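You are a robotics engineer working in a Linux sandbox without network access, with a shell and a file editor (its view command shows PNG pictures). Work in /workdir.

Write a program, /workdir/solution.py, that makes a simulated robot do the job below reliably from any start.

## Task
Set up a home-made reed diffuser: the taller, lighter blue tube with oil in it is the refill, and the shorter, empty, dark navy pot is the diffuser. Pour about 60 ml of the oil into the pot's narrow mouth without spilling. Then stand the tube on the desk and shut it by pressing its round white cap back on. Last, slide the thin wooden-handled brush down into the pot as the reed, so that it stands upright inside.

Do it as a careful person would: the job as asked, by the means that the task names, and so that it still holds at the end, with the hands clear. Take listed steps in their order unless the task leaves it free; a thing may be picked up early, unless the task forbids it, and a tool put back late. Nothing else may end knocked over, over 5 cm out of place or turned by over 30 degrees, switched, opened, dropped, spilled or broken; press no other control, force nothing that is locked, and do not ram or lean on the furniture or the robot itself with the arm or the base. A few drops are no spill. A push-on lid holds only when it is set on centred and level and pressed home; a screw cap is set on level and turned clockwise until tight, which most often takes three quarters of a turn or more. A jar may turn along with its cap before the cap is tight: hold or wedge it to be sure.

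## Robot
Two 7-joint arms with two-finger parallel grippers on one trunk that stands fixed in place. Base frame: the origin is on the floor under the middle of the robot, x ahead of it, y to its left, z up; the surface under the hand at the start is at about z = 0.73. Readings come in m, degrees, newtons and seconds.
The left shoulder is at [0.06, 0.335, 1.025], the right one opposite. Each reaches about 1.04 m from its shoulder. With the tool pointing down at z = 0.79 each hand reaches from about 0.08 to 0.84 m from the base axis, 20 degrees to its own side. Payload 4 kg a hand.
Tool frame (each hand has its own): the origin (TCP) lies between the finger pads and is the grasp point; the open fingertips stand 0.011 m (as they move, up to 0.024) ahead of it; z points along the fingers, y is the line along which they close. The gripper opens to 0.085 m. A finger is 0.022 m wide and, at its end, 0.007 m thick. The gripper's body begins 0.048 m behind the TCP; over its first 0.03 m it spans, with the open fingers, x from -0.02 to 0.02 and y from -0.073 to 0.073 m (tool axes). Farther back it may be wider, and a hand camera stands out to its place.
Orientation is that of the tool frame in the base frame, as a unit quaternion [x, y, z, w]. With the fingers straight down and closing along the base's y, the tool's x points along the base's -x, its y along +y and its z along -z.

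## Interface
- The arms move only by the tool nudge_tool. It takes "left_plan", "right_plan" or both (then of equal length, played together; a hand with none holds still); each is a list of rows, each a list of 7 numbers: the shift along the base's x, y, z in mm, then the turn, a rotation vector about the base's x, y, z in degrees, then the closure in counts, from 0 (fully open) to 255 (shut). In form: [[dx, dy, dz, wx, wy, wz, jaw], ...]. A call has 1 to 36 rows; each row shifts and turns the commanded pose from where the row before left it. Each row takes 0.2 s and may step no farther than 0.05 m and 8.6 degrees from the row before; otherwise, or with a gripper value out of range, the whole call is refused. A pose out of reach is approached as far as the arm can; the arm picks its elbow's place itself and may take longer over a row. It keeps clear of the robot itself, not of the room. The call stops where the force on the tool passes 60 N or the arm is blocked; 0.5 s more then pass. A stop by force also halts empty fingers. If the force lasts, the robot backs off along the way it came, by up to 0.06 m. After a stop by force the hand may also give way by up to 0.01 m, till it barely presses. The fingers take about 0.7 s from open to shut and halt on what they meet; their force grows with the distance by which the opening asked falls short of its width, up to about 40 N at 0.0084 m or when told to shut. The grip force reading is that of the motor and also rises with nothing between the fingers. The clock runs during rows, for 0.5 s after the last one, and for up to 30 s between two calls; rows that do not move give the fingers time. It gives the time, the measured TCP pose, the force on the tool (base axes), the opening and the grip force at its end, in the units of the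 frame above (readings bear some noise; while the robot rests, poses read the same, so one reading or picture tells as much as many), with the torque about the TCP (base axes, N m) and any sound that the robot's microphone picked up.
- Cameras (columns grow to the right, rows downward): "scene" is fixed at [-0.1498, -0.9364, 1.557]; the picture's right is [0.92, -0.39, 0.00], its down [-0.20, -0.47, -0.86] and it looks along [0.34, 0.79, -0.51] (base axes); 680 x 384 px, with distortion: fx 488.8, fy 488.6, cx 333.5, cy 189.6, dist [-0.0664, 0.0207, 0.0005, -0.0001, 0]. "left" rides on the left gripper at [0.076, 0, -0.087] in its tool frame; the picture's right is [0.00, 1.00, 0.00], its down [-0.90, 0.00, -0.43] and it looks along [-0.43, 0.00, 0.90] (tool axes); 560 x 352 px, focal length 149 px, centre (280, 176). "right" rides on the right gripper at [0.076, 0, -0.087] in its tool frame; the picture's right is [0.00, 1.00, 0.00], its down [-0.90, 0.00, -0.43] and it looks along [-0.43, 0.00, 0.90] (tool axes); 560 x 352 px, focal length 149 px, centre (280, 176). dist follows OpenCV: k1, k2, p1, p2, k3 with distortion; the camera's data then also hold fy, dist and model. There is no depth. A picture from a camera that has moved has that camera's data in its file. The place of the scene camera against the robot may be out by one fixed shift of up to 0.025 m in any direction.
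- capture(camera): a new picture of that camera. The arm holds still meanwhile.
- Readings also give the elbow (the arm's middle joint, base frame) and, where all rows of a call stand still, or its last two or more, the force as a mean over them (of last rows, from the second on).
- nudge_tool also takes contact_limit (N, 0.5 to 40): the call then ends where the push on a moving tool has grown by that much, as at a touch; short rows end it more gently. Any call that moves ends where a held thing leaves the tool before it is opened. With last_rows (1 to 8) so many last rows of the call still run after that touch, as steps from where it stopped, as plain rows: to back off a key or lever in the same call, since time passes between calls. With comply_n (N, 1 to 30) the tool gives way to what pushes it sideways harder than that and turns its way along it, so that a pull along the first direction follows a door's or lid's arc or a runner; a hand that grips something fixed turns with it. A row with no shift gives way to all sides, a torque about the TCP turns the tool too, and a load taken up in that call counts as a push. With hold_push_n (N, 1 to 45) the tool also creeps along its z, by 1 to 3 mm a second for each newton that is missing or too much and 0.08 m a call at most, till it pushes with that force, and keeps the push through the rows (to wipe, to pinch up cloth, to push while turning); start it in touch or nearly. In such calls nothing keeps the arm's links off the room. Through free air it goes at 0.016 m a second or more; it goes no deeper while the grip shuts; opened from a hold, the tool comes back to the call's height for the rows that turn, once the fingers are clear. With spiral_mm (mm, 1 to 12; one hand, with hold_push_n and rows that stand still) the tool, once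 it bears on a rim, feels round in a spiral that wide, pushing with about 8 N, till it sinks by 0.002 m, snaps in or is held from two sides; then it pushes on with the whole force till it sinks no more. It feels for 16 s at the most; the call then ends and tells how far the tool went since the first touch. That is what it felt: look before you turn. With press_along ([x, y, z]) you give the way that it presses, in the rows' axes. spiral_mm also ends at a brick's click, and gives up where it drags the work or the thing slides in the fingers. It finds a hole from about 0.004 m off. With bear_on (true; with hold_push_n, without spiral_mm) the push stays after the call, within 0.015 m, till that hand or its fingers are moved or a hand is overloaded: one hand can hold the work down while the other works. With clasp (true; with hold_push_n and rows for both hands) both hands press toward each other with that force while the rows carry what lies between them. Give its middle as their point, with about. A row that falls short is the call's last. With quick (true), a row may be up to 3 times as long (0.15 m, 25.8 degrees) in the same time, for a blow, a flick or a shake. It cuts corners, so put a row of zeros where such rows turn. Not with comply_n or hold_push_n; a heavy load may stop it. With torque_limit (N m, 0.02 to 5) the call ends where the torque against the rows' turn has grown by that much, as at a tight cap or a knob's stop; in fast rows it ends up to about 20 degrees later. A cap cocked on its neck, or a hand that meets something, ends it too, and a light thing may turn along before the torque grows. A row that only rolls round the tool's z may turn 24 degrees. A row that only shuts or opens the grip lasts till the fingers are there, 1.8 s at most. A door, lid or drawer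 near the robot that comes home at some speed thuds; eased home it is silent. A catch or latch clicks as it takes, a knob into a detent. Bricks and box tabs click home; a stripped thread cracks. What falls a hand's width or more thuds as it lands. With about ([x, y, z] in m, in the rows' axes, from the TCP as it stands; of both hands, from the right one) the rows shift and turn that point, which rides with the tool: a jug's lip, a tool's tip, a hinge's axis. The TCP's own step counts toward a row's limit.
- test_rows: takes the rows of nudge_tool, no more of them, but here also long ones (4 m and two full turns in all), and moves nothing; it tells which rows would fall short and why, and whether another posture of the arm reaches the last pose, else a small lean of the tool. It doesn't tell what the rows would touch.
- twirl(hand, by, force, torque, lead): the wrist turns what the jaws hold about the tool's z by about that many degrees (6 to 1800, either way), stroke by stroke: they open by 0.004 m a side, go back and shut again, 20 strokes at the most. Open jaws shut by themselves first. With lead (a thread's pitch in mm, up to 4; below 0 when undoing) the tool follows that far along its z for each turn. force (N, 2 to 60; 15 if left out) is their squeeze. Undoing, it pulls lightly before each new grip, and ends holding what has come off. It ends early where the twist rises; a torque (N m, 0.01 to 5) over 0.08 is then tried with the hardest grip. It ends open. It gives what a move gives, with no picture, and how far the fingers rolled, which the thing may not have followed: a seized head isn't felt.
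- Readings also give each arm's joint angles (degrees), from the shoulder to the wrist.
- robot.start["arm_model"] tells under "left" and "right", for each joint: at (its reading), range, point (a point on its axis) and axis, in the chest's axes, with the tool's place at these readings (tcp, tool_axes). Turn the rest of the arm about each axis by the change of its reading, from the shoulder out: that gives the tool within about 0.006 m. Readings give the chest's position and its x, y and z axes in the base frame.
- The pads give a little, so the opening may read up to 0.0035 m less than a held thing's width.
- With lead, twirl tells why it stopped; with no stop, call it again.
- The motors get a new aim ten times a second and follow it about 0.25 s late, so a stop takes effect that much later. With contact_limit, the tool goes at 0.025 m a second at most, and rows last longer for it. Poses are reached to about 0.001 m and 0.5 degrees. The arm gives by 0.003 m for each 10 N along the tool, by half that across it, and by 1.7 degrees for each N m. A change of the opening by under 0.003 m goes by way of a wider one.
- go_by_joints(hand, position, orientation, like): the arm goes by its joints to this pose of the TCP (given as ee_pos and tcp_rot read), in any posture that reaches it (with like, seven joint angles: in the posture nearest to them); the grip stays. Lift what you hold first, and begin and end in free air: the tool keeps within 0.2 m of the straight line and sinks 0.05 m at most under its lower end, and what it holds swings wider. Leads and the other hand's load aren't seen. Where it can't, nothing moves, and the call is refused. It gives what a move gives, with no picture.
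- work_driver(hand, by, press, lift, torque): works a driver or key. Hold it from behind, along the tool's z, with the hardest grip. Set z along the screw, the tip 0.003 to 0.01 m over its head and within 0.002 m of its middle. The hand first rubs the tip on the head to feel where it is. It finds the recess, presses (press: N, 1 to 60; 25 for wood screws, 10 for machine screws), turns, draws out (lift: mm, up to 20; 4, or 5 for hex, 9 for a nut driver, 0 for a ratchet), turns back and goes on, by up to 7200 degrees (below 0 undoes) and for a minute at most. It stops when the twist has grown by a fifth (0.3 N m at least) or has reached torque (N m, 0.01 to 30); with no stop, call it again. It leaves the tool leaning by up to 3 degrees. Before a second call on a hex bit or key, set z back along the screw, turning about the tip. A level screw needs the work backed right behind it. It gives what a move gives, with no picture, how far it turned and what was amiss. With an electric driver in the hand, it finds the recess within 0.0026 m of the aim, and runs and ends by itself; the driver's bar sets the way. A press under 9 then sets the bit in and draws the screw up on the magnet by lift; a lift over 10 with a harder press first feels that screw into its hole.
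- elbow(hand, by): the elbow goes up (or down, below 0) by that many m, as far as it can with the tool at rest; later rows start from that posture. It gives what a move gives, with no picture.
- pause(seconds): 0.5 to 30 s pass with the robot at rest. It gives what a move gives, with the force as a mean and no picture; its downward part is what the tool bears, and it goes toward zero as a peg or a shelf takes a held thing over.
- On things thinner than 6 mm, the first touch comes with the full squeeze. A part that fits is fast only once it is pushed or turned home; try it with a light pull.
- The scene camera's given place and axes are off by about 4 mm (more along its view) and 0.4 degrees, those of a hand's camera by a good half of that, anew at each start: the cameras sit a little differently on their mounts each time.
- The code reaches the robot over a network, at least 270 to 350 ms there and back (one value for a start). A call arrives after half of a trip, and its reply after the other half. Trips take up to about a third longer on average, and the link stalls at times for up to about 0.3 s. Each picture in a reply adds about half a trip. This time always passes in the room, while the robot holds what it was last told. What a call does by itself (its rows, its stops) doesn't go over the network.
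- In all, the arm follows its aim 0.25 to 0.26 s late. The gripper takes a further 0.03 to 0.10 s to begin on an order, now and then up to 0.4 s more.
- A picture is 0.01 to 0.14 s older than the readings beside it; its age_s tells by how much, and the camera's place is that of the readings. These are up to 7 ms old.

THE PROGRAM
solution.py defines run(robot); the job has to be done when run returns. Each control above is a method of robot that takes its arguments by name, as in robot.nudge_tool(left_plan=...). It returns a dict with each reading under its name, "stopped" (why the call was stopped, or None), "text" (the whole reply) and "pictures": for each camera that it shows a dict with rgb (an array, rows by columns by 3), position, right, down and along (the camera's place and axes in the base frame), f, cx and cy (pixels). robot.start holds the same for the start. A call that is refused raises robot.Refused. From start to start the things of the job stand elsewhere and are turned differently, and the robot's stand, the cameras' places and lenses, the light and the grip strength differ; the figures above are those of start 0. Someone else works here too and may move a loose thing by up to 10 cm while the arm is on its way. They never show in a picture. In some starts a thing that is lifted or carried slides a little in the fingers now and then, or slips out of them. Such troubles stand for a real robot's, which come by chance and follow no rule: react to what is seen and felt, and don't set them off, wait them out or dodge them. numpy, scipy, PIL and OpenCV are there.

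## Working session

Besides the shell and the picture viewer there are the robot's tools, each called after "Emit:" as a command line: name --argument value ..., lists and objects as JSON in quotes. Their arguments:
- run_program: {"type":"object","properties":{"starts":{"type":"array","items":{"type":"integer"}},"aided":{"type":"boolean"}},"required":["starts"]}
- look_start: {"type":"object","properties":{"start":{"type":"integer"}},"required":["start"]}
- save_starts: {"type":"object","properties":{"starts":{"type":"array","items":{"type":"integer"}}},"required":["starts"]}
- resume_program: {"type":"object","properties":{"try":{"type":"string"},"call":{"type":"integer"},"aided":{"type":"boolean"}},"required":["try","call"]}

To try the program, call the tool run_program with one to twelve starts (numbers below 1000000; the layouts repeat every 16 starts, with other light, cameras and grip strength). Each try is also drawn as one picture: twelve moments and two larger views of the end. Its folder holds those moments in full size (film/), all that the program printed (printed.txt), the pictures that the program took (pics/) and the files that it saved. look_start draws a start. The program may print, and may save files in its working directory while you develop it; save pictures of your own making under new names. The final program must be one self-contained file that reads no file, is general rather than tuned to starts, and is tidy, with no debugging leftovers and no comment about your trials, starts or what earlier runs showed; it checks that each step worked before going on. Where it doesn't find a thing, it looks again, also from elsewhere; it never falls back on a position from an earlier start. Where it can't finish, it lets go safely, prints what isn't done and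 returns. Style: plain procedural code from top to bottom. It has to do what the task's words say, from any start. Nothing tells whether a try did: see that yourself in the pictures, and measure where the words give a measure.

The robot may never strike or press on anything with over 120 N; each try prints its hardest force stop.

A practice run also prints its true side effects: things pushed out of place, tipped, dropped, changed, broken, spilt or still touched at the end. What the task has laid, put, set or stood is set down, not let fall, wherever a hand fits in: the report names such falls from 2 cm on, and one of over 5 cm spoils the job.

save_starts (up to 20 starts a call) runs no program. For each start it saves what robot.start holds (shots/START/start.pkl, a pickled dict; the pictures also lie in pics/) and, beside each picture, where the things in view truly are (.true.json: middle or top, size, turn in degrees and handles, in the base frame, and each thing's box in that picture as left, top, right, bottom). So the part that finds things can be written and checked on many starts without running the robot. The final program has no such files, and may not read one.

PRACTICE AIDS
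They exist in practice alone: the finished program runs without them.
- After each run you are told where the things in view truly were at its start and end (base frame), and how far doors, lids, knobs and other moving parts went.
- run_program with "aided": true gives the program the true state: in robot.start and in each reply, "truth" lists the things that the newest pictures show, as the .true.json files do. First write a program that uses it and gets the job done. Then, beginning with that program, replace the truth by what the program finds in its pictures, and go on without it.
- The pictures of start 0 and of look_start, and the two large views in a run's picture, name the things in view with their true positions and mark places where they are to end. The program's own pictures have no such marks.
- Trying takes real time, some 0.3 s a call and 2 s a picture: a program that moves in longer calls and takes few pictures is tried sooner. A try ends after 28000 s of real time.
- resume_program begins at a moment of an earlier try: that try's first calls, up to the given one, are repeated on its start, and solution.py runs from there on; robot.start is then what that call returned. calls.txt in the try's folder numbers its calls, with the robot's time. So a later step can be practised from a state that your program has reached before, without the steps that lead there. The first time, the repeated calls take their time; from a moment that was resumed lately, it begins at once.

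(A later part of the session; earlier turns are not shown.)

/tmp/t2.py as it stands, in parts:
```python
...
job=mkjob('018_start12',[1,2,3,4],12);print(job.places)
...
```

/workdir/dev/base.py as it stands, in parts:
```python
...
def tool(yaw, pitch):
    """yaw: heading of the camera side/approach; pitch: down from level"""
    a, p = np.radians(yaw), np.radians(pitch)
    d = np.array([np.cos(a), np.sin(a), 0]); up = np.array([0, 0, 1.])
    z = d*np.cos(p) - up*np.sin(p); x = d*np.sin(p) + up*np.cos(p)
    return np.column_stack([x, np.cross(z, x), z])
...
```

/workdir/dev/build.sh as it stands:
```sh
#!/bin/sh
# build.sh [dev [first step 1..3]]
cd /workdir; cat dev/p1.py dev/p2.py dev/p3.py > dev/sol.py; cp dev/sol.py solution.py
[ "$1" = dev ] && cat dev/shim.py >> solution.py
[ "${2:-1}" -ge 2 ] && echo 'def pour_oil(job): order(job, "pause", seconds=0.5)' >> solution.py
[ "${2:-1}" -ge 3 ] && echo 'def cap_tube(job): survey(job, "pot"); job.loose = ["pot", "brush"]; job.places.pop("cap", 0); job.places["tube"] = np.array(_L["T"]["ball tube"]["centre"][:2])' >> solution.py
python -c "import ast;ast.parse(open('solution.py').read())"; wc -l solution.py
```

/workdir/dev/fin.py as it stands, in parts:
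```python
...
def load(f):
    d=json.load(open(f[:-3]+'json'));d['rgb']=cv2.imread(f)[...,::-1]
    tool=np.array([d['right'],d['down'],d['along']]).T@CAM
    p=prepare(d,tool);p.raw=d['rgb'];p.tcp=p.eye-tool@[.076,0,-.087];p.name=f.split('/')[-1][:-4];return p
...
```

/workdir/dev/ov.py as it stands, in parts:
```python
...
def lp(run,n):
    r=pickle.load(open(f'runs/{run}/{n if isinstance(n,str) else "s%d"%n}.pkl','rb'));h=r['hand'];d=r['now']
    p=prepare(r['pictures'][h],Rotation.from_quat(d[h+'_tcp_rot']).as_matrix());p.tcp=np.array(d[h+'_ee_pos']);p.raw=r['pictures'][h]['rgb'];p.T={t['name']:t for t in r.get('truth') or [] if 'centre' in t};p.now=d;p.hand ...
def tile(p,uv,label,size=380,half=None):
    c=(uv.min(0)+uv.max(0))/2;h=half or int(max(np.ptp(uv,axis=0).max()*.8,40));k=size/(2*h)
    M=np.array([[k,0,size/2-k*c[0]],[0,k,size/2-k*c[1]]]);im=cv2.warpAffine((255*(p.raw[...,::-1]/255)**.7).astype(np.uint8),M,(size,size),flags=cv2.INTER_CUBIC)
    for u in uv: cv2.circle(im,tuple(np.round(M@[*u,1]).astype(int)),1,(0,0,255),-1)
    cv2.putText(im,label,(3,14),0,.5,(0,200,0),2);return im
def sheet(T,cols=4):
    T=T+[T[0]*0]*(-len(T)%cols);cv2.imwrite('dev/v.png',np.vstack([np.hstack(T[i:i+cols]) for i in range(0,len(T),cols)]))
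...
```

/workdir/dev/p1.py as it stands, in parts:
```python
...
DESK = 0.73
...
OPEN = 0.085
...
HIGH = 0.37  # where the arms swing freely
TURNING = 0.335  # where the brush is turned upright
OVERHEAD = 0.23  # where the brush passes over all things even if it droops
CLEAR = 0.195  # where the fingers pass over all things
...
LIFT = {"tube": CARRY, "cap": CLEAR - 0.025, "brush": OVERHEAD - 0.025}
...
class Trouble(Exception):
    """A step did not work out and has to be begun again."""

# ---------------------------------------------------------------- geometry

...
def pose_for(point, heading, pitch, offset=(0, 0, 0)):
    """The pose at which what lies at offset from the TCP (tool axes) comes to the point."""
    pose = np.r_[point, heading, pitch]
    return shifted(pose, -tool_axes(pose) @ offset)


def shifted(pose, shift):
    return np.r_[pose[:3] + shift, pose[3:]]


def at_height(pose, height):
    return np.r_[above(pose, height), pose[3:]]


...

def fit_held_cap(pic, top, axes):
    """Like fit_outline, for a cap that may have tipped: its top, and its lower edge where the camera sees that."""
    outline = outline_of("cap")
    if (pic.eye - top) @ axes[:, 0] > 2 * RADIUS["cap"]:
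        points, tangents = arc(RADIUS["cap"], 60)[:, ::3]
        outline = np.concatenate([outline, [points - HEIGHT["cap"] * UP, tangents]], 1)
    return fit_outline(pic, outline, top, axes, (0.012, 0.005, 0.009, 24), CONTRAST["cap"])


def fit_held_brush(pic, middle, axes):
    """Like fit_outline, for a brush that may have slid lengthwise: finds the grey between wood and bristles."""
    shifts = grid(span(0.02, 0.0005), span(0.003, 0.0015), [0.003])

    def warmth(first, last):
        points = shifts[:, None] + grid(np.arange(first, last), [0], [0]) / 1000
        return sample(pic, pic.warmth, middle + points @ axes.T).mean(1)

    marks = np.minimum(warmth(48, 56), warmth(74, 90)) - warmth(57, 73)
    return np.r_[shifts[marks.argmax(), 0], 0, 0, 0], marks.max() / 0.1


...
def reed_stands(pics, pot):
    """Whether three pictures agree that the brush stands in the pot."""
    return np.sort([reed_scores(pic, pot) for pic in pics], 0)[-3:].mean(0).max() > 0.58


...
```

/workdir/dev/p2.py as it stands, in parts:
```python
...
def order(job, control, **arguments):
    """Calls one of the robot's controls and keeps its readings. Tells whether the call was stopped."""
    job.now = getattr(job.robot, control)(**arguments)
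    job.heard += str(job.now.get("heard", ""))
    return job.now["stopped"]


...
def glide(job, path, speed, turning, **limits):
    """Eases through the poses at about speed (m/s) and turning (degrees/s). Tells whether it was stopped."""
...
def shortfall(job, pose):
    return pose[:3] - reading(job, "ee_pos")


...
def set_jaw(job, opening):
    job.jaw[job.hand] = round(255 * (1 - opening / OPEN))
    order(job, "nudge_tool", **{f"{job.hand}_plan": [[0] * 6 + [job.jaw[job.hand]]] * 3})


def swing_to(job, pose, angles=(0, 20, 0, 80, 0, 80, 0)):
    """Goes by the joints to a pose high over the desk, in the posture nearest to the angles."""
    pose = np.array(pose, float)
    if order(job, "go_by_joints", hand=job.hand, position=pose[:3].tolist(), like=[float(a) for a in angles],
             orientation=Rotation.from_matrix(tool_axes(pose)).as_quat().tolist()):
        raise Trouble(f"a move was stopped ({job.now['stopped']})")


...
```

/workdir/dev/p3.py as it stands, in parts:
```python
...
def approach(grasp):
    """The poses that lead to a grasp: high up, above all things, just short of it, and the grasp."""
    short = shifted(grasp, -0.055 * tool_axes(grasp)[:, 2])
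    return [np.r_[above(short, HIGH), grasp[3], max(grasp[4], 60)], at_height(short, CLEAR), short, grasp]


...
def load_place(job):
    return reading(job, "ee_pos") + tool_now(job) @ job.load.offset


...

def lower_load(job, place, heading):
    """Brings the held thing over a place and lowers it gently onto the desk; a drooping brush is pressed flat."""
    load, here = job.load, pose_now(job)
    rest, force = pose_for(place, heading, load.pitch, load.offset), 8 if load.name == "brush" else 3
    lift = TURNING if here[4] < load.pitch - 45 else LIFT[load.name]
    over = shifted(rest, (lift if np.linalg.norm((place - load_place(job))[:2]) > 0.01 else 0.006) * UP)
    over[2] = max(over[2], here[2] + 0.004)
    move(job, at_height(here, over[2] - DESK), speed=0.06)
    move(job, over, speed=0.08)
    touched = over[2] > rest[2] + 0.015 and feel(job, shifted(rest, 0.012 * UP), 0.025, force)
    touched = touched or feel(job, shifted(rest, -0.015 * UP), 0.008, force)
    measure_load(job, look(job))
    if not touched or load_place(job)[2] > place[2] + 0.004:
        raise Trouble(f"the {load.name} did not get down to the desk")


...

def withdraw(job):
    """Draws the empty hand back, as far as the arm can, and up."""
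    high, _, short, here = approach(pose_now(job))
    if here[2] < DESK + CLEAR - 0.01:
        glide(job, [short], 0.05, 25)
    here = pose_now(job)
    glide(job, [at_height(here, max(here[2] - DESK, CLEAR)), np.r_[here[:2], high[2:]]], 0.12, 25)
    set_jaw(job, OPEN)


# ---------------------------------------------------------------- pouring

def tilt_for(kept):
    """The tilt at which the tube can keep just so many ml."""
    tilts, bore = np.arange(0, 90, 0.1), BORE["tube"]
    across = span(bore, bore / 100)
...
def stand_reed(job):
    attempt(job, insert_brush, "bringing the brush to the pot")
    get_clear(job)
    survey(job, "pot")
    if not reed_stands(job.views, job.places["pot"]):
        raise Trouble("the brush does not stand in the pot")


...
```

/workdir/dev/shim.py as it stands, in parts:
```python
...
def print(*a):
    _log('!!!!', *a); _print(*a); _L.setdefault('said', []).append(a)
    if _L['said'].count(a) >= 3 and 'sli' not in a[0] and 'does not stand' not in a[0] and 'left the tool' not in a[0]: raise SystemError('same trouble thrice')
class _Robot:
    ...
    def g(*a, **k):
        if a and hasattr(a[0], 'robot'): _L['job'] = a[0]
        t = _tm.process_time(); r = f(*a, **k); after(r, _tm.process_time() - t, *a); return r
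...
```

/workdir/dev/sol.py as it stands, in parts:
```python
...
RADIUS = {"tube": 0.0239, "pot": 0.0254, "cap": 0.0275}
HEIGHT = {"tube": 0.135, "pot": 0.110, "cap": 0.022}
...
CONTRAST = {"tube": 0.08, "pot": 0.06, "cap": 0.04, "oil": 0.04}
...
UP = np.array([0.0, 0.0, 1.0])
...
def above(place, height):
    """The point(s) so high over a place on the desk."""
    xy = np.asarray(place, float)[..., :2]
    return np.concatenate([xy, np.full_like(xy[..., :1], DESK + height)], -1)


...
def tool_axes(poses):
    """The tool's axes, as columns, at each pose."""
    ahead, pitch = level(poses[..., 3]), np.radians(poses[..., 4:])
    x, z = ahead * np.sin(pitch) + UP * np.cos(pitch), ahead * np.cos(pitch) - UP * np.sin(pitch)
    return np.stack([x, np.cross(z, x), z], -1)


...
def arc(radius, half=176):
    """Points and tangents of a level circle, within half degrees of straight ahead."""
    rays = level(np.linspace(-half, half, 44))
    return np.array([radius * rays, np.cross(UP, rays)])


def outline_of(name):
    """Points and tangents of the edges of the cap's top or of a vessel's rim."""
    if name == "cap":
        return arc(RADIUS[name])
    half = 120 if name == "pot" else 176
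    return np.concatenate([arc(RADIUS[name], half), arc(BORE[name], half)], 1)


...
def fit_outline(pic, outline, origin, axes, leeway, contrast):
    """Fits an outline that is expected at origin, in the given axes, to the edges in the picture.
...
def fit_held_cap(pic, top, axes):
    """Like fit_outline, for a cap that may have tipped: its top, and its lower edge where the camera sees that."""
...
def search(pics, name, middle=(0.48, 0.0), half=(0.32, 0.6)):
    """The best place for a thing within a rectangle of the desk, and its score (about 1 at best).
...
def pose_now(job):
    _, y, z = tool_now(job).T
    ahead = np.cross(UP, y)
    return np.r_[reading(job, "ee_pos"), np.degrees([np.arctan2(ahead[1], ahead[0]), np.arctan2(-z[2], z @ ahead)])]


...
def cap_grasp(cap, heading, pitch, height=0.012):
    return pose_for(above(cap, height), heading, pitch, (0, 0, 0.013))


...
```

```bash
cd /workdir && cat > dev/t43.py <<'E'
import sys,glob,re
for d in sorted(sum((glob.glob(f'runs/{r}_start*') for r in sys.argv[1:]),[])):
    out=[]
    try: L=open(d+'/log.txt').readlines()
    except: continue
    for l in L:
        m=re.match(r'\s+pic (\d+)',l)
        if m: n=int(m[1])
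        m=re.search(r'(load|NOFIT) cap .*pitch (\S+) slid (\S+) tilt (\S+) at.*tilt (\d+)',l)
        if m: out.append('p%d%s:%.0f t%.0f/%s'%(n,'X'*(m[1]!='load'),float(m[2]),float(m[4]),m[5]))
        if l.startswith('!!!!') and 'cap' in l: out.append('!'+l.split(':',1)[1].strip()[:20])
    if out and (any('!' in o for o in out) or float(out[0].split(':')[1].split()[0])<84): print(d[5:],' | '.join(out))
E
python dev/t43.py 022 025 041 042 043
```

```text
Traceback (most recent call last):
  File "/workdir/dev/t43.py", line 11, in <module>
    if l.startswith('!!!!') and 'cap' in l: out.append('!'+l.split(':',1)[1].strip()[:20])
                                                           ~~~~~~~~~~~~~~^^^
IndexError: list index out of range
```

```bash
cd /workdir; sed -i "s/l.split(':',1)\[1\]/l.split(':',1)[-1]/" dev/t43.py; python dev/t43.py 018 019 021 022 025 041 042 043 | cut -c1-330; ls runs | cut -c1-3 | uniq -c | tr '\n' ' '; du -sh runs
```

```text
018_start12 !!!!! While capping t | !!!!! While capping t | !!!!! While capping t
018_start9 p26:89 t1/0 | p27:90 t0/0 | p28:102 t-13/39 | !!!!! While capping t | p30:103 t-0/26 | p37:89 t1/0 | p38:90 t0/0 | p39:90 t0/0 | p40:90 t0/0
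019_start12 p29:75 t0/0 | p30:73 t17/15 | p31:75 t-2/2
019_start13 p85:90 t0/0 | p86X:90 t0/17 | !!!!! While capping t | p87X:90 t0/17 | p88X:90 t-0/138 | !!!!! While capping t | !!!!! While capping t | !!!!! While capping t
022_start19 p42:89 t1/0 | p43:79 t11/17 | !!!!! While capping t | p44:78 t12/17 | p45X:78 t-0/180 | !!!!! While getting c | !!!!! While capping t | !!!!! While capping t | !!!!! While capping t
022_start28 p29:61 t-2/0 | p30:56 t34/30 | p31:61 t-5/5 | p32:54 t6/6
022_start30 p33X:90 t0/0 | !!!!! While capping t | p34:90 t-0/0 | !!!!! While getting c | p41:89 t1/0 | p42:90 t0/0 | p43:90 t0/0
025_start34 p29:90 t-0/0 | p30:90 t-0/0 | p31:82 t8/0 | p32:91 t-9/8 | p33:82 t10/1 | !!!!! While capping t | p34:90 t1/1 | p35:89 t1/0 | p41:90 t-1/0 | p42:90 t0/1 | p43:90 t0/1
041_start76 p28:60 t-0/0 | p29:48 t42/30 | !the cap has slipped  | p30:48 t42/30 | p31:59 t-11/8 | p32:61 t-2/2 | p38:75 t-0/0 | p39:73 t17/17 | p40:74 t-1/1
042_start76 p27:62 t-2/0 | p28:57 t33/30 | p29:61 t-4/3 | p30:60 t0/1
043_start51 p41:90 t0/0 | p42X:90 t0/34 | !the cap has slipped  | p43X:90 t0/34 | p44X:90 t0/32 | p50:90 t0/0 | !a move was stopped i | p56:90 t-0/0 | p57:88 t2/2 | p58:85 t3/3
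043_start76 p28:59 t1/0 | p29:55 t35/30 | p30:54 t0/2
      1 002       1 003       1 004       1 005       1 006       1 007       1 008       1 009       1 011       3 012       3 013       4 014       1 015       4 016       4 017       6 018       8 019       1 020       8 021      10 022       1 023       1 024      12 025       1 026      12 027      12 028       1 029       1 030      12 031       1 032       4 033       4 034       1 035       1 036       1 037      12 038       2 039       1 040      10 041      10 042       8 043      12 044       1 045       1 046 6.2G	runs
```

```bash
cd /workdir && cat > dev/t44.py <<'E'
import sys,glob,re; sys.path.insert(0,'dev')
from ov import *
D=[]
for d in sorted(glob.glob('runs/0[1-4]*_start*')):
    if d[5:8]<'017': continue
    try: L=open(d+'/log.txt').readlines()
    except: continue
    gp=None;prev=None
    for l in L:
        m=re.match(r'\s+c\d+ t\d+ nudge . \[(.*?)\] w(\S+)',l)
        if m:
            q=np.array(m[1].split(),float);w=float(m[2])
            if len(q)==5 and 50<w<60 and prev and prev>70 and q[2]<765: gp=q[4]
            prev=w
        m=re.match(r'\s+pic (\d+)',l)
        if m: n=int(m[1])
        m=re.search(r'(load|NOFIT) cap \[(.*?)\] pitch (\S+) slid (\S+) tilt (\S+) at.*TRUE (\[.*\]) tilt (\d+)',l)
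        if m and gp and 50<prev<60:
            try: p=lp(d[5:],n)
            except Exception: continue
            hp=pose_now(SimpleNamespace(now=p.now,hand=p.hand))[4];t=int(m[7])
            tp=min((hp-t,hp+t),key=lambda v:abs(v-gp)+.01*abs(v-float(m[3])))
            D.append(dict(run=d[5:],n=n,gp=gp,hp=hp,tp=tp,est=float(m[3]),off=np.array(m[2].split(),float)/1000,centre=eval(m[6])))
pickle.dump(D,open('dev/caps.pkl','wb'));print(len(D))
for x in D:
    if abs(x['tp']-x['gp'])>2.5: print(x['run'],x['n'],'gp %.0f hp %.0f true %.0f est %.0f'%(x['gp'],x['hp'],x['tp'],x['est']))
T=[]
for r,n in [('041_start76',28),('041_start76',29),('041_start76',39),('046_start92',1),('025_start34',30),('025_start34',31),('043_start51',58),('022_start19',43)]:
    T.append(tile(lp(r,n),np.array([[280.,210]]),f'{r} {n}',half=50))
sheet(T)
E
python dev/t44.py
```

```text
259
018_start9 28 gp 90 hp 90 true 129 est 102
018_start9 30 gp 90 hp 103 true 77 est 103
019_start13 86 gp 90 hp 90 true 73 est 90
019_start13 87 gp 90 hp 90 true 73 est 90
019_start13 88 gp 90 hp 89 true 227 est 90
021_start17 36 gp 90 hp 90 true 83 est 83
021_start17 37 gp 90 hp 83 true 83 est 82
022_start19 43 gp 90 hp 90 true 73 est 79
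022_start19 44 gp 90 hp 90 true 73 est 78
022_start28 32 gp 60 hp 61 true 55 est 54
041_start76 31 gp 60 hp 48 true 56 est 59
042_start84 34 gp 90 hp 90 true 84 est 84
042_start84 35 gp 90 hp 84 true 85 est 85
043_start51 42 gp 90 hp 90 true 124 est 90
043_start51 43 gp 90 hp 90 true 124 est 90
043_start51 44 gp 90 hp 90 true 58 est 90
043_start76 30 gp 60 hp 55 true 57 est 54
```

View /workdir/dev/v.png

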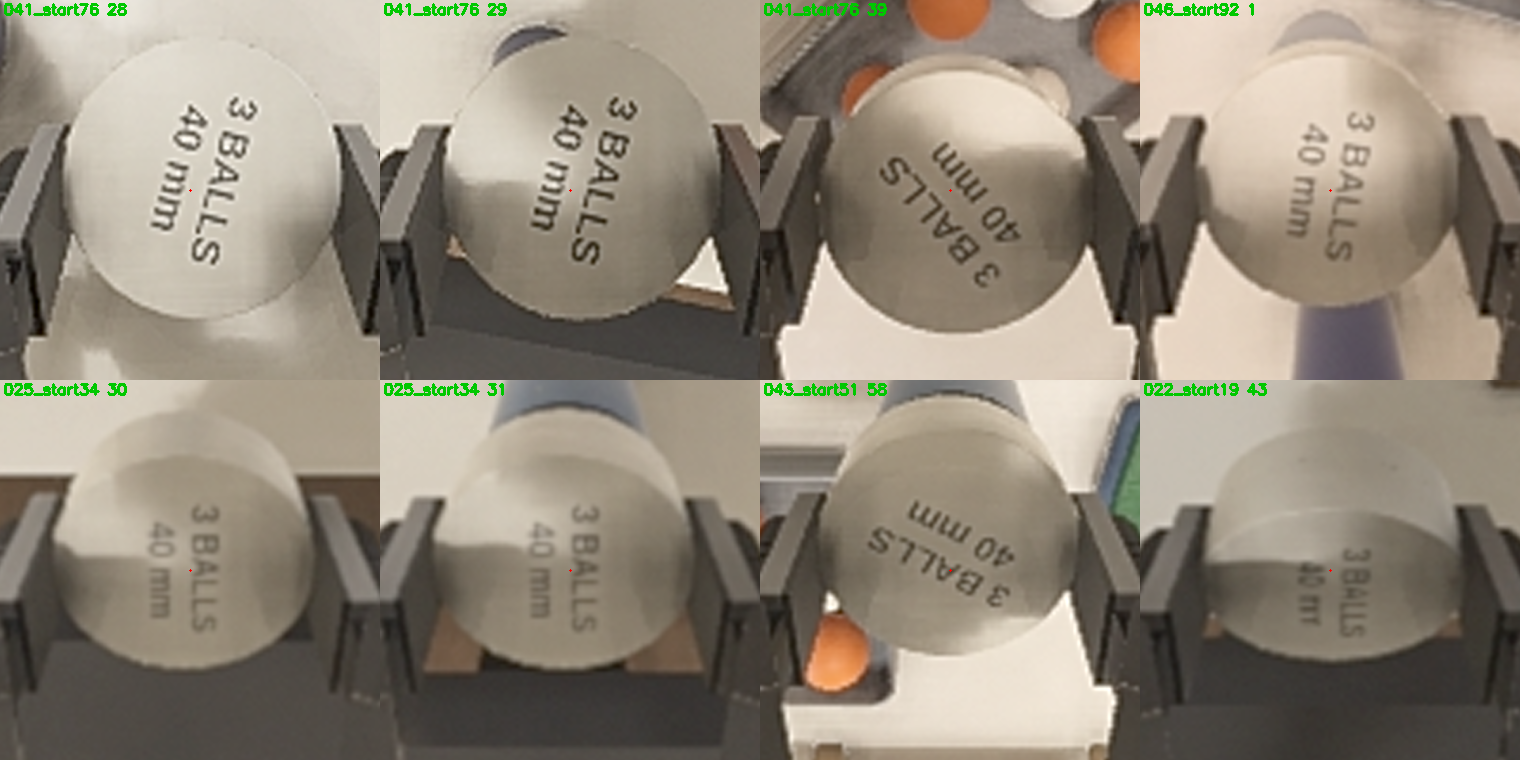

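```bash
cd /workdir && cat > dev/t45.py <<'E'
import sys; sys.path.insert(0,'dev')
from ov import *
from multiprocessing import Pool
D=pickle.load(open('dev/caps.pkl','rb'))
D.append(dict(run='046_start92',n=1,gp=75,hp=73.4,tp=74.4,est=58,centre=[.494,-.071,.89]))
def fit(pic,top,axes,tip):
    outline = outline_of("cap")
    ahead=(pic.eye - top) @ axes[:, 0]
    if ahead > 1.5 * RADIUS["cap"]:
        points, tangents = arc(RADIUS["cap"], np.degrees(np.arccos(RADIUS["cap"]/ahead))-10)[:, ::3]
        outline = np.concatenate([outline, [points - HEIGHT["cap"] * UP, tangents]], 1)
    return fit_outline(pic, outline, top, axes, (0.012, 0.005, 0.009, tip), CONTRAST["cap"])
def one(x):
    p=lp(x['run'],x['n']);g=cap_grasp(np.zeros(2),0,x['gp']);off=(above([0,0],HEIGHT['cap'])-g[:3])@tool_axes(g)
    axes=p.tool@tool_axes(g).T;top=p.tcp+p.tool@off
    return [fit_held_cap(p,top,axes),fit(p,top,axes,0),fit(p,top,axes,24),fit(p,top,axes,3)]
with Pool(4) as P: R=P.map(one,D)
pickle.dump((D,R),open('dev/caps_r.pkl','wb'))
for x,r in zip(D,R):
    t=x['gp']-x['tp']
    if abs(t)>2.5 or x['gp']<85 or abs(r[0][0][3]-t)>2.5 or abs(r[2][0][3]-t)>2.5 or r[1][1]<.88:
        print(x['run'],x['n'],'gp %.0f true %.0f |'%(x['gp'],t),' | '.join('%5.1f %.2f'%(v[3],s) for v,s in r))
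E
time python dev/t45.py
```

```text
018_start11 28 gp 90 true 0 |   1.0 0.87 |   0.0 0.83 |   0.9 0.84 |   1.0 0.85
018_start11 30 gp 90 true 0 |  -0.2 0.87 |  -0.0 0.87 |  -0.1 0.87 |  -0.1 0.87
018_start15 44 gp 90 true -0 |   0.3 0.86 |   0.0 0.86 |   0.4 0.86 |   0.3 0.86
018_start6 26 gp 90 true 0 |  28.1 0.71 |   0.0 0.85 |  28.2 0.71 |   0.2 0.83
018_start6 28 gp 90 true 0 |  -0.2 0.87 |  -0.0 0.87 |  -0.1 0.87 |  -0.1 0.87
018_start6 29 gp 90 true 0 |  -0.3 0.85 |  -0.0 0.85 |  -0.3 0.85 |  -0.3 0.85
018_start9 26 gp 90 true 0 |   0.3 0.85 |   0.0 0.84 |   0.5 0.86 |   0.5 0.86
018_start9 28 gp 90 true -39 | -17.8 0.49 |   0.0 0.39 | -17.7 0.49 |  -3.0 0.36
018_start9 30 gp 90 true 13 | -15.3 0.62 |   0.0 0.44 | -15.2 0.62 |  -2.5 0.53
018_start9 40 gp 90 true 0 |  -0.4 0.87 |  -0.0 0.88 |  -0.5 0.87 |  -0.5 0.87
019_start1 35 gp 90 true 0 |  -0.1 0.88 |  -0.0 0.87 |  -0.1 0.87 |  -0.1 0.87
019_start1 36 gp 90 true -0 |   0.5 0.81 |   0.0 0.80 |   0.5 0.81 |   0.5 0.81
019_start10 29 gp 90 true 0 |  -0.4 0.85 |  -0.0 0.85 |  -0.4 0.85 |  -0.5 0.87
019_start10 30 gp 90 true 0 |  23.1 0.65 |   0.0 0.90 |  23.4 0.63 |   0.5 0.91
019_start12 29 gp 75 true -0 |   0.2 0.93 |  -0.0 0.81 |  16.6 0.74 |  -0.4 0.82
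019_start12 30 gp 75 true -0 |   2.3 0.86 |   0.0 0.87 |  -0.0 0.87 |  -0.0 0.87
019_start12 31 gp 75 true 0 |   0.3 0.88 |   0.0 0.90 |   0.3 0.89 |   0.3 0.89
019_start13 86 gp 90 true 17 |  18.7 0.75 |   0.0 0.45 |  18.8 0.76 |   8.3 0.55
019_start13 87 gp 90 true 17 |  18.6 0.74 |   0.0 0.46 |  18.6 0.74 |   9.3 0.56
019_start13 88 gp 90 true -137 | -19.0 0.51 |   0.0 0.52 | -18.6 0.51 |   0.4 0.53
019_start4 45 gp 90 true 0 |  -0.8 0.82 |  -0.0 0.80 |  -0.8 0.81 |  -0.8 0.81
019_start4 46 gp 90 true -0 |   0.1 0.85 |   0.0 0.85 |   0.2 0.86 |   0.2 0.86
019_start7 36 gp 90 true 0 |  -0.0 0.86 |  -0.0 0.87 |  -0.0 0.87 |  -0.0 0.87
019_start7 37 gp 90 true 0 |  -0.0 0.85 |  -0.0 0.85 |  -0.1 0.85 |  -0.1 0.85
019_start7 38 gp 90 true 0 |   0.3 0.87 |   0.0 0.86 |   0.3 0.87 |   0.3 0.87
019_start9 29 gp 90 true 0 |  -0.4 0.89 |  -0.0 0.88 |  -0.4 0.88 |  -0.4 0.88
020_start13 16 gp 90 true 0 |   0.6 0.87 |   0.0 0.86 |   0.7 0.86 |   0.7 0.86
020_start13 17 gp 90 true -0 |   0.2 0.81 |   0.0 0.81 |   0.1 0.81 |   0.1 0.81
021_start10 30 gp 90 true -0 |   0.3 0.86 |   0.0 0.86 |   0.3 0.86 |   0.3 0.86
021_start10 31 gp 90 true -0 |  15.1 0.69 |   0.0 0.87 |  15.2 0.68 |   0.4 0.86
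021_start16 35 gp 90 true 0 |   0.1 0.85 |   0.0 0.84 |   0.0 0.84 |  -0.0 0.84
021_start16 36 gp 90 true 0 |   1.1 0.90 |   0.0 0.86 |   1.1 0.89 |   1.0 0.89
021_start16 37 gp 90 true -0 |   0.4 0.86 |   0.0 0.86 |   0.4 0.86 |   0.3 0.87
021_start16 38 gp 90 true 0 |   0.4 0.89 |   0.0 0.87 |   0.4 0.88 |   0.4 0.88
021_start17 35 gp 90 true 0 |   0.3 0.85 |   0.0 0.85 |   0.3 0.85 |   0.3 0.85
021_start17 36 gp 90 true 7 |   6.6 0.86 |  -0.0 0.65 |   6.6 0.85 |   6.6 0.85
021_start17 37 gp 90 true 7 |   6.7 0.91 |   0.0 0.65 |   6.7 0.91 |   6.7 0.91
021_start18 40 gp 90 true 0 |  -0.3 0.90 |  -0.0 0.88 |  -0.2 0.89 |  -0.2 0.89
021_start18 41 gp 90 true -0 |  -1.3 0.87 |  -0.0 0.85 |  -1.3 0.87 |  -1.2 0.87
021_start18 42 gp 90 true 0 |  -0.2 0.88 |  -0.0 0.87 |  -0.3 0.87 |  -0.3 0.89
021_start20 36 gp 90 true -0 |   0.3 0.88 |   0.0 0.87 |   0.4 0.87 |   0.4 0.87
021_start21 30 gp 90 true -0 |  -0.9 0.76 |  -0.0 0.75 |  -0.9 0.77 |  -0.9 0.77
021_start21 31 gp 90 true -0 |   0.4 0.78 |   0.0 0.78 |   0.4 0.78 |   0.4 0.79
021_start21 32 gp 90 true 0 |   0.1 0.83 |   0.0 0.83 |   0.0 0.83 |   0.1 0.83
021_start22 28 gp 90 true -0 |  -0.2 0.87 |  -0.0 0.87 |  -0.1 0.86 |  -0.1 0.86
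021_start23 31 gp 90 true -0 |  -0.1 0.88 |  -0.0 0.88 |  -0.2 0.87 |  -0.2 0.88
022_start19 42 gp 90 true 0 |   0.4 0.85 |   0.0 0.87 |   0.3 0.86 |   0.3 0.86
022_start19 43 gp 90 true 17 | -17.7 0.80 |   0.0 0.53 | -17.7 0.80 |   1.1 0.53
022_start19 44 gp 90 true 17 | -17.6 0.80 |   0.0 0.53 | -17.6 0.80 |   1.3 0.54
022_start22 29 gp 90 true -0 |   0.5 0.88 |   0.0 0.88 |   0.5 0.88 |   0.5 0.88
022_start24 28 gp 90 true 0 |   0.1 0.83 |   0.0 0.84 |   0.1 0.84 |   0.1 0.84
022_start24 29 gp 90 true -0 |  -0.1 0.89 |  -0.0 0.87 |   0.1 0.87 |   0.1 0.87
022_start25 27 gp 90 true -0 |  -0.3 0.85 |  -0.0 0.85 |  -0.4 0.85 |  -0.4 0.85
022_start25 28 gp 90 true -0 |  -0.5 0.88 |  -0.0 0.88 |  -0.4 0.88 |  -0.4 0.88
022_start25 29 gp 90 true -0 |  -0.7 0.83 |  -0.0 0.83 |  -0.6 0.83 |  -0.6 0.83
022_start26 31 gp 90 true -0 |  -0.1 0.85 |   0.0 0.86 |  -0.0 0.86 |   0.1 0.86
022_start27 30 gp 90 true -0 |  -0.3 0.87 |  -0.0 0.87 |  -0.2 0.88 |  -0.2 0.88
022_start28 29 gp 60 true -0 |  -1.7 0.97 |  -0.0 0.97 |  -1.7 0.97 |  -1.0 0.97
022_start28 30 gp 60 true -0 |   5.4 0.92 |   0.0 0.88 |   5.4 0.92 |   2.2 0.90
022_start28 31 gp 60 true -0 |  -1.1 0.94 |  -0.0 0.95 |  -1.1 0.94 |  -0.6 0.95
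022_start28 32 gp 60 true 5 |   6.4 0.83 |   0.0 0.85 |   6.4 0.83 |   3.3 0.86
022_start29 32 gp 90 true 0 |   0.4 0.81 |   0.0 0.81 |   0.4 0.80 |   0.7 0.80
022_start29 33 gp 90 true -0 |   0.1 0.78 |   0.0 0.78 |   0.1 0.78 |   0.1 0.78
022_start30 42 gp 90 true 0 |  -0.6 0.83 |  -0.0 0.83 |  -0.7 0.83 |  -0.7 0.83
025_start19 31 gp 90 true 0 |   1.1 0.90 |   0.0 0.87 |   1.1 0.90 |   1.1 0.90
025_start30 33 gp 90 true -0 |  -0.2 0.84 |  -0.0 0.85 |  -0.2 0.86 |  -0.2 0.86
025_start30 34 gp 90 true -0 |  -0.9 0.84 |  -0.0 0.85 |  -1.0 0.82 |  -1.0 0.84
025_start34 30 gp 90 true -0 |  -0.2 0.87 |  -0.0 0.88 |  -0.2 0.88 |  -0.2 0.88
025_start34 31 gp 90 true -0 |   7.7 0.86 |  -0.0 0.86 |  -0.1 0.85 |  -0.1 0.85
025_start34 32 gp 90 true -0 |  -1.2 0.81 |  -0.0 0.81 |  -1.2 0.81 |  -1.1 0.81
025_start34 33 gp 90 true -0 |  -0.1 0.84 |  -0.0 0.86 |   8.3 0.85 |  -0.0 0.86
025_start34 34 gp 90 true -0 |   7.9 0.86 |   0.0 0.87 |  -0.0 0.86 |   0.1 0.88
025_start34 35 gp 90 true -0 |   0.9 0.86 |   0.0 0.84 |   0.9 0.86 |   0.9 0.86
025_start36 38 gp 90 true 0 |   0.7 0.85 |   0.0 0.84 |   0.7 0.84 |   0.7 0.84
025_start36 39 gp 90 true -1 |  -0.5 0.83 |  -0.0 0.82 |  -0.5 0.82 |  -0.5 0.82
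025_start37 36 gp 90 true -0 |  -0.7 0.86 |  -0.0 0.84 |  -0.7 0.85 |  -0.7 0.84
025_start37 37 gp 90 true 1 |   0.0 0.86 |  -0.0 0.87 |   0.0 0.86 |  -0.1 0.87
025_start38 28 gp 90 true 0 |   0.4 0.88 |   0.0 0.88 |   0.2 0.88 |   0.2 0.88
025_start39 27 gp 90 true 0 |   0.6 0.87 |   0.0 0.86 |   0.5 0.86 |   0.5 0.86
025_start40 26 gp 90 true -0 |   0.1 0.88 |   0.0 0.88 |   0.1 0.88 |   0.1 0.88
025_start40 27 gp 90 true -0 |   0.8 0.85 |   0.0 0.86 |   0.9 0.85 |   0.8 0.85
025_start41 26 gp 90 true 0 |  -0.1 0.83 |  -0.0 0.84 |  -0.1 0.83 |  -0.1 0.84
025_start41 27 gp 90 true 1 |  -0.9 0.88 |  -0.0 0.87 |  -0.9 0.88 |  -0.9 0.88
025_start41 28 gp 90 true 0 |   0.3 0.82 |   0.0 0.82 |   0.2 0.82 |   0.2 0.82
026_start40 6 gp 90 true 0 |   0.3 0.88 |   0.0 0.87 |   0.3 0.86 |   0.3 0.87
026_start40 7 gp 90 true 0 |  -0.2 0.81 |  -0.0 0.81 |   0.1 0.81 |   0.0 0.81
026_start40 8 gp 90 true -1 |   0.1 0.87 |   0.0 0.87 |   0.1 0.85 |   0.1 0.85
026_start40 10 gp 90 true 0 |   1.4 0.89 |   0.0 0.84 |   1.3 0.89 |   1.3 0.89
026_start40 17 gp 90 true -0 |   0.6 0.87 |   0.0 0.85 |   0.7 0.87 |   0.6 0.87
041_start71 27 gp 90 true -0 |  -0.3 0.86 |  -0.0 0.85 |  -0.3 0.86 |  -0.3 0.86
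041_start73 27 gp 90 true 0 |   0.0 0.83 |  -0.0 0.83 |  -0.0 0.84 |  -0.0 0.84
041_start74 28 gp 90 true 1 |   0.8 0.89 |   0.0 0.87 |   0.9 0.88 |   0.8 0.88
041_start74 29 gp 90 true 1 |   0.7 0.87 |   0.0 0.86 |   0.7 0.87 |   0.7 0.89
041_start76 28 gp 60 true -0 |  -0.3 0.90 |  -0.0 0.90 |  -0.3 0.90 |  -0.1 0.90
041_start76 29 gp 60 true 0 |   2.8 0.90 |   0.0 0.92 |   2.8 0.90 |   0.8 0.92
041_start76 30 gp 60 true 0 |   2.8 0.89 |   0.0 0.89 |   2.8 0.89 |   1.2 0.90
041_start76 31 gp 60 true 4 |   0.5 0.96 |   0.0 0.97 |   0.5 0.96 |   0.2 0.97
041_start76 32 gp 60 true -1 |  -0.8 0.93 |  -0.0 0.93 |  -0.8 0.93 |  -0.3 0.93
041_start76 38 gp 75 true 0 |  -0.1 0.96 |  -0.0 0.97 |  -0.6 0.97 |  -0.6 0.97
041_start76 39 gp 75 true 2 |   1.6 0.91 |   0.0 0.93 |   0.5 0.93 |   0.5 0.93
041_start76 40 gp 75 true 1 |   1.3 0.84 |   0.0 0.86 |   0.7 0.85 |   0.7 0.85
041_start80 33 gp 90 true -0 |   0.4 0.84 |   0.0 0.85 |   0.4 0.84 |   0.4 0.84
041_start80 35 gp 90 true -1 |   0.1 0.89 |   0.0 0.87 |   0.1 0.86 |   0.1 0.86
041_start84 45 gp 90 true -0 |  -0.4 0.87 |  -0.0 0.86 |  -0.4 0.86 |  -0.4 0.87
041_start85 28 gp 90 true -0 |   0.4 0.79 |   0.0 0.79 |   0.3 0.79 |   0.2 0.78
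041_start85 29 gp 90 true -0 |   1.0 0.88 |   0.0 0.86 |   1.0 0.89 |   0.9 0.89
041_start86 27 gp 90 true 1 |   0.2 0.88 |   0.0 0.87 |   0.2 0.87 |   0.2 0.87
041_start87 27 gp 90 true 0 |  -0.0 0.78 |  -0.0 0.77 |  -0.1 0.78 |  -0.1 0.78
041_start87 28 gp 90 true 0 |  -1.0 0.85 |  -0.0 0.84 |  -1.0 0.85 |  -0.9 0.85
041_start87 29 gp 90 true 0 |   0.0 0.83 |   0.0 0.84 |   0.1 0.84 |   0.1 0.84
041_start88 27 gp 90 true -0 |  -0.2 0.85 |  -0.0 0.85 |  -0.2 0.85 |  -0.2 0.85
041_start88 28 gp 90 true -0 |   0.6 0.82 |   0.0 0.82 |   0.7 0.83 |   0.7 0.83
041_start88 29 gp 90 true -0 |  -0.0 0.77 |   0.0 0.77 |   0.1 0.78 |   0.1 0.78
042_start43 37 gp 90 true -0 |  -0.4 0.88 |  -0.0 0.87 |  -0.4 0.88 |  -0.4 0.88
042_start43 38 gp 90 true 0 |  -0.9 0.86 |  -0.0 0.83 |  -0.9 0.86 |  -0.9 0.86
042_start45 31 gp 90 true -0 |   0.6 0.88 |   0.0 0.88 |   0.6 0.88 |   0.6 0.88
042_start45 32 gp 90 true -0 |   0.1 0.84 |   0.0 0.83 |   0.1 0.84 |   0.1 0.84
042_start51 42 gp 90 true 0 |   0.1 0.84 |   0.0 0.84 |   0.1 0.84 |   0.1 0.84
042_start63 34 gp 90 true 0 |   0.4 0.83 |   0.0 0.84 |   0.5 0.84 |   0.5 0.84
042_start69 41 gp 90 true 0 |   0.0 0.78 |  -0.0 0.80 |  -0.1 0.80 |  -0.1 0.80
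042_start69 42 gp 90 true 0 |   0.8 0.82 |   0.0 0.83 |   0.8 0.83 |   0.7 0.83
042_start70 40 gp 90 true -0 |  -0.1 0.89 |  -0.0 0.88 |  -0.1 0.88 |  -0.1 0.88
042_start76 27 gp 60 true 0 |  -2.3 0.91 |  -0.0 0.90 |  -2.3 0.91 |  -1.2 0.90
042_start76 28 gp 60 true 0 |   3.4 0.88 |   0.0 0.89 |   3.4 0.88 |   1.5 0.90
042_start76 29 gp 60 true 0 |  -0.5 0.90 |  -0.0 0.90 |  -0.5 0.90 |  -0.2 0.90
042_start76 30 gp 60 true 1 |  -0.1 0.89 |   0.0 0.90 |  -0.1 0.89 |  -0.0 0.88
042_start84 34 gp 90 true 6 |   5.8 0.83 |   0.0 0.63 |   5.8 0.83 |   5.8 0.83
042_start84 35 gp 90 true 5 |   5.4 0.86 |   0.0 0.67 |   5.4 0.86 |   5.3 0.86
042_start87 26 gp 90 true 0 |   0.4 0.78 |   0.0 0.77 |   0.5 0.77 |   0.5 0.77
042_start87 27 gp 90 true 0 |  -1.4 0.80 |  -0.0 0.75 |  -1.4 0.80 |  -1.4 0.80
042_start87 28 gp 90 true -0 |  -0.1 0.84 |  -0.0 0.85 |  -0.1 0.84 |  -0.1 0.84
043_start45 31 gp 90 true -0 |   0.6 0.81 |   0.0 0.80 |   0.7 0.82 |   0.6 0.82
043_start45 32 gp 90 true -0 |   0.6 0.85 |   0.0 0.84 |   0.5 0.84 |   0.5 0.84
043_start51 41 gp 90 true 0 |   0.3 0.87 |   0.0 0.87 |   0.3 0.88 |   0.3 0.88
043_start51 42 gp 90 true -34 | -19.7 0.50 |  -0.0 0.45 | -19.6 0.50 |  -2.9 0.52
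043_start51 43 gp 90 true -34 |  -6.3 0.49 |   0.0 0.42 | -21.5 0.49 |  -6.0 0.46
043_start51 44 gp 90 true 32 | -10.4 0.64 |  -0.0 0.58 | -25.1 0.62 |  -1.2 0.60
043_start51 57 gp 90 true 2 |   2.0 0.88 |   0.0 0.80 |   2.1 0.89 |   2.0 0.89
043_start51 58 gp 90 true -1 |   5.2 0.85 |   0.0 0.69 |   5.2 0.84 |   5.3 0.86
043_start63 33 gp 90 true 1 |   0.7 0.85 |   0.0 0.87 |   0.7 0.85 |   0.7 0.85
043_start69 28 gp 90 true -0 |  -0.2 0.85 |  -0.0 0.84 |  -0.1 0.84 |  -0.1 0.84
043_start69 29 gp 90 true -0 |   0.2 0.81 |   0.0 0.81 |   7.3 0.80 |   7.4 0.81
043_start70 29 gp 90 true -0 |   0.1 0.88 |   0.0 0.88 |   0.1 0.87 |   0.1 0.87
043_start71 27 gp 90 true 0 |   0.2 0.88 |   0.0 0.87 |   0.2 0.88 |   0.2 0.88
043_start71 28 gp 90 true -0 |  -0.7 0.88 |  -0.0 0.86 |  -0.7 0.88 |  -0.7 0.88
043_start71 29 gp 90 true 1 |   0.2 0.85 |   0.0 0.86 |   0.1 0.86 |   0.1 0.86
043_start76 28 gp 60 true 0 |   0.8 0.92 |   0.0 0.92 |   0.8 0.92 |   0.3 0.92
043_start76 29 gp 60 true 0 |   5.3 0.85 |   0.0 0.84 |   5.3 0.85 |   4.0 0.87
043_start76 30 gp 60 true 3 |   3.3 0.90 |   0.0 0.88 |   3.3 0.90 |   1.1 0.88
046_start92 1 gp 75 true 1 |  15.9 0.91 |   0.0 0.91 |   0.2 0.91 |   0.2 0.91
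real	2m19.072s
user	4m15.958s
sys	0m7.175s
```

```bash
cd /workdir && mkdir -p dev_bak044 && cp dev/p?.py dev/shim.py dev_bak044/ && cat > dev/e35.py <<'E'
def rep(f,a,b):
    s=open(f).read(); assert s.count(a)==1,(a,s.count(a)); open(f,'w').write(s.replace(a,b))
def between(f,a,b,new):
    s=open(f).read();i=s.index(a);j=s.index(b,i);open(f,'w').write(s[:i]+new+s[j:])
f='dev/p1.py'
between(f,'def fit_held_cap','def fit_held_brush','''def fit_held_cap(pic, top, axes):
    """Like fit_outline, for the cap's top and what shows of its lower edge; tipped only if that fits clearly better."""
    outline, ahead = outline_of("cap"), (pic.eye - top) @ axes[:, 0] / RADIUS["cap"]
    if ahead > 1.5:
        points, tangents = arc(RADIUS["cap"], np.degrees(np.arccos(1 / ahead)) - 10)[:, ::3]
        outline = np.concatenate([outline, [points - HEIGHT["cap"] * UP, tangents]], 1)
    steady, tipped = (fit_outline(pic, outline, top, axes, (0.012, 0.005, 0.009, tip), CONTRAST["cap"])
                      for tip in (0, 24))
    return tipped if tipped[1] > steady[1] + 0.06 else steady


''')
f='dev/p2.py'
rep(f,'''    pose = np.array(pose, float)
    if order(job, "go_by_joints"''','''    pose = np.array(pose, float)
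    if pose_now(job)[2] < DESK + OVERHEAD:
        raise Trouble(f"the {job.hand} hand is still among the things")
    if order(job, "go_by_joints"''')
f='dev/p3.py'
between(f,'def lower_load','    over = shifted(rest','''def lower_load(job, place, heading):
    """Brings the held thing over a place and lowers it gently onto the desk.

    The tube is kept upright. With the cap or the brush, the hand comes down as it took them and presses them flat.
    """
    load, here = job.load, pose_now(job)
    offset, pitch = (load.offset, load.pitch) if load.name == "tube" else load.first
    force, slack = (3, 0.004) if load.name == "tube" else (8, 0.015)
    rest = pose_for(place, heading, pitch, offset)
    lift = TURNING if here[4] < pitch - 45 else LIFT[load.name]
''')
rep(f,'load_place(job)[2] > place[2] + 0.004:\n        raise','load_place(job)[2] > place[2] + slack:\n        raise')
between(f,'def withdraw','# ------','''def withdraw(job):
    """Draws the empty hand back and up; where the arm can't go that way, the fingers turn down as it rises."""
    here = pose_now(job)
    if here[2] < DESK + CLEAR - 0.01:
        glide(job, [approach(here)[2]], 0.05, 25)
    for pitch in (here[4], 75, 90):
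        here = np.r_[pose_now(job)[:4], pitch]
        high = np.r_[above(here, HIGH), here[3], max(pitch, 60)]
        glide(job, [at_height(here, max(here[2] - DESK, CLEAR)), high], 0.12, 25)
        if shortfall(job, high)[2] < 0.05:
            break
    set_jaw(job, OPEN)


''')
rep(f,'''    if not reed_stands(job.views, job.places["pot"]):''','''    if not reed_stands(job.views, job.places["pot"]) or search(job.views, "brush")[1] > 0.85:''')
E
python dev/e35.py; dev/build.sh dev; awk 'length>120' dev/p?.py; python - <<'E'
import pickle,glob
print(min(pickle.load(open(f,'rb'))[h+'_ee_pos'][2] for f in glob.glob('shots/*/start.pkl') for h in('left','right')))
E
for r in runs/04[123]_start* runs/025_start*; do grep "search brush" $r/log.txt | tail -1 | sed 's/.*\] \([0-9.]*\) .*/\1/'; done | sort | tr '\n' ' '
```

```text
1355 solution.py
1.0714
0.28 0.28 0.28 0.29 0.29 0.29 0.30 0.30 0.30 0.31 0.31 0.31 0.31 0.32 0.33 0.34 0.34 0.34 0.35 0.35 0.36 0.36 0.37 0.37 0.38 0.38 0.38 0.39 0.39 0.39 0.39 0.40 0.41 0.42 0.42 0.42 0.43 0.44 0.46 0.48 
```

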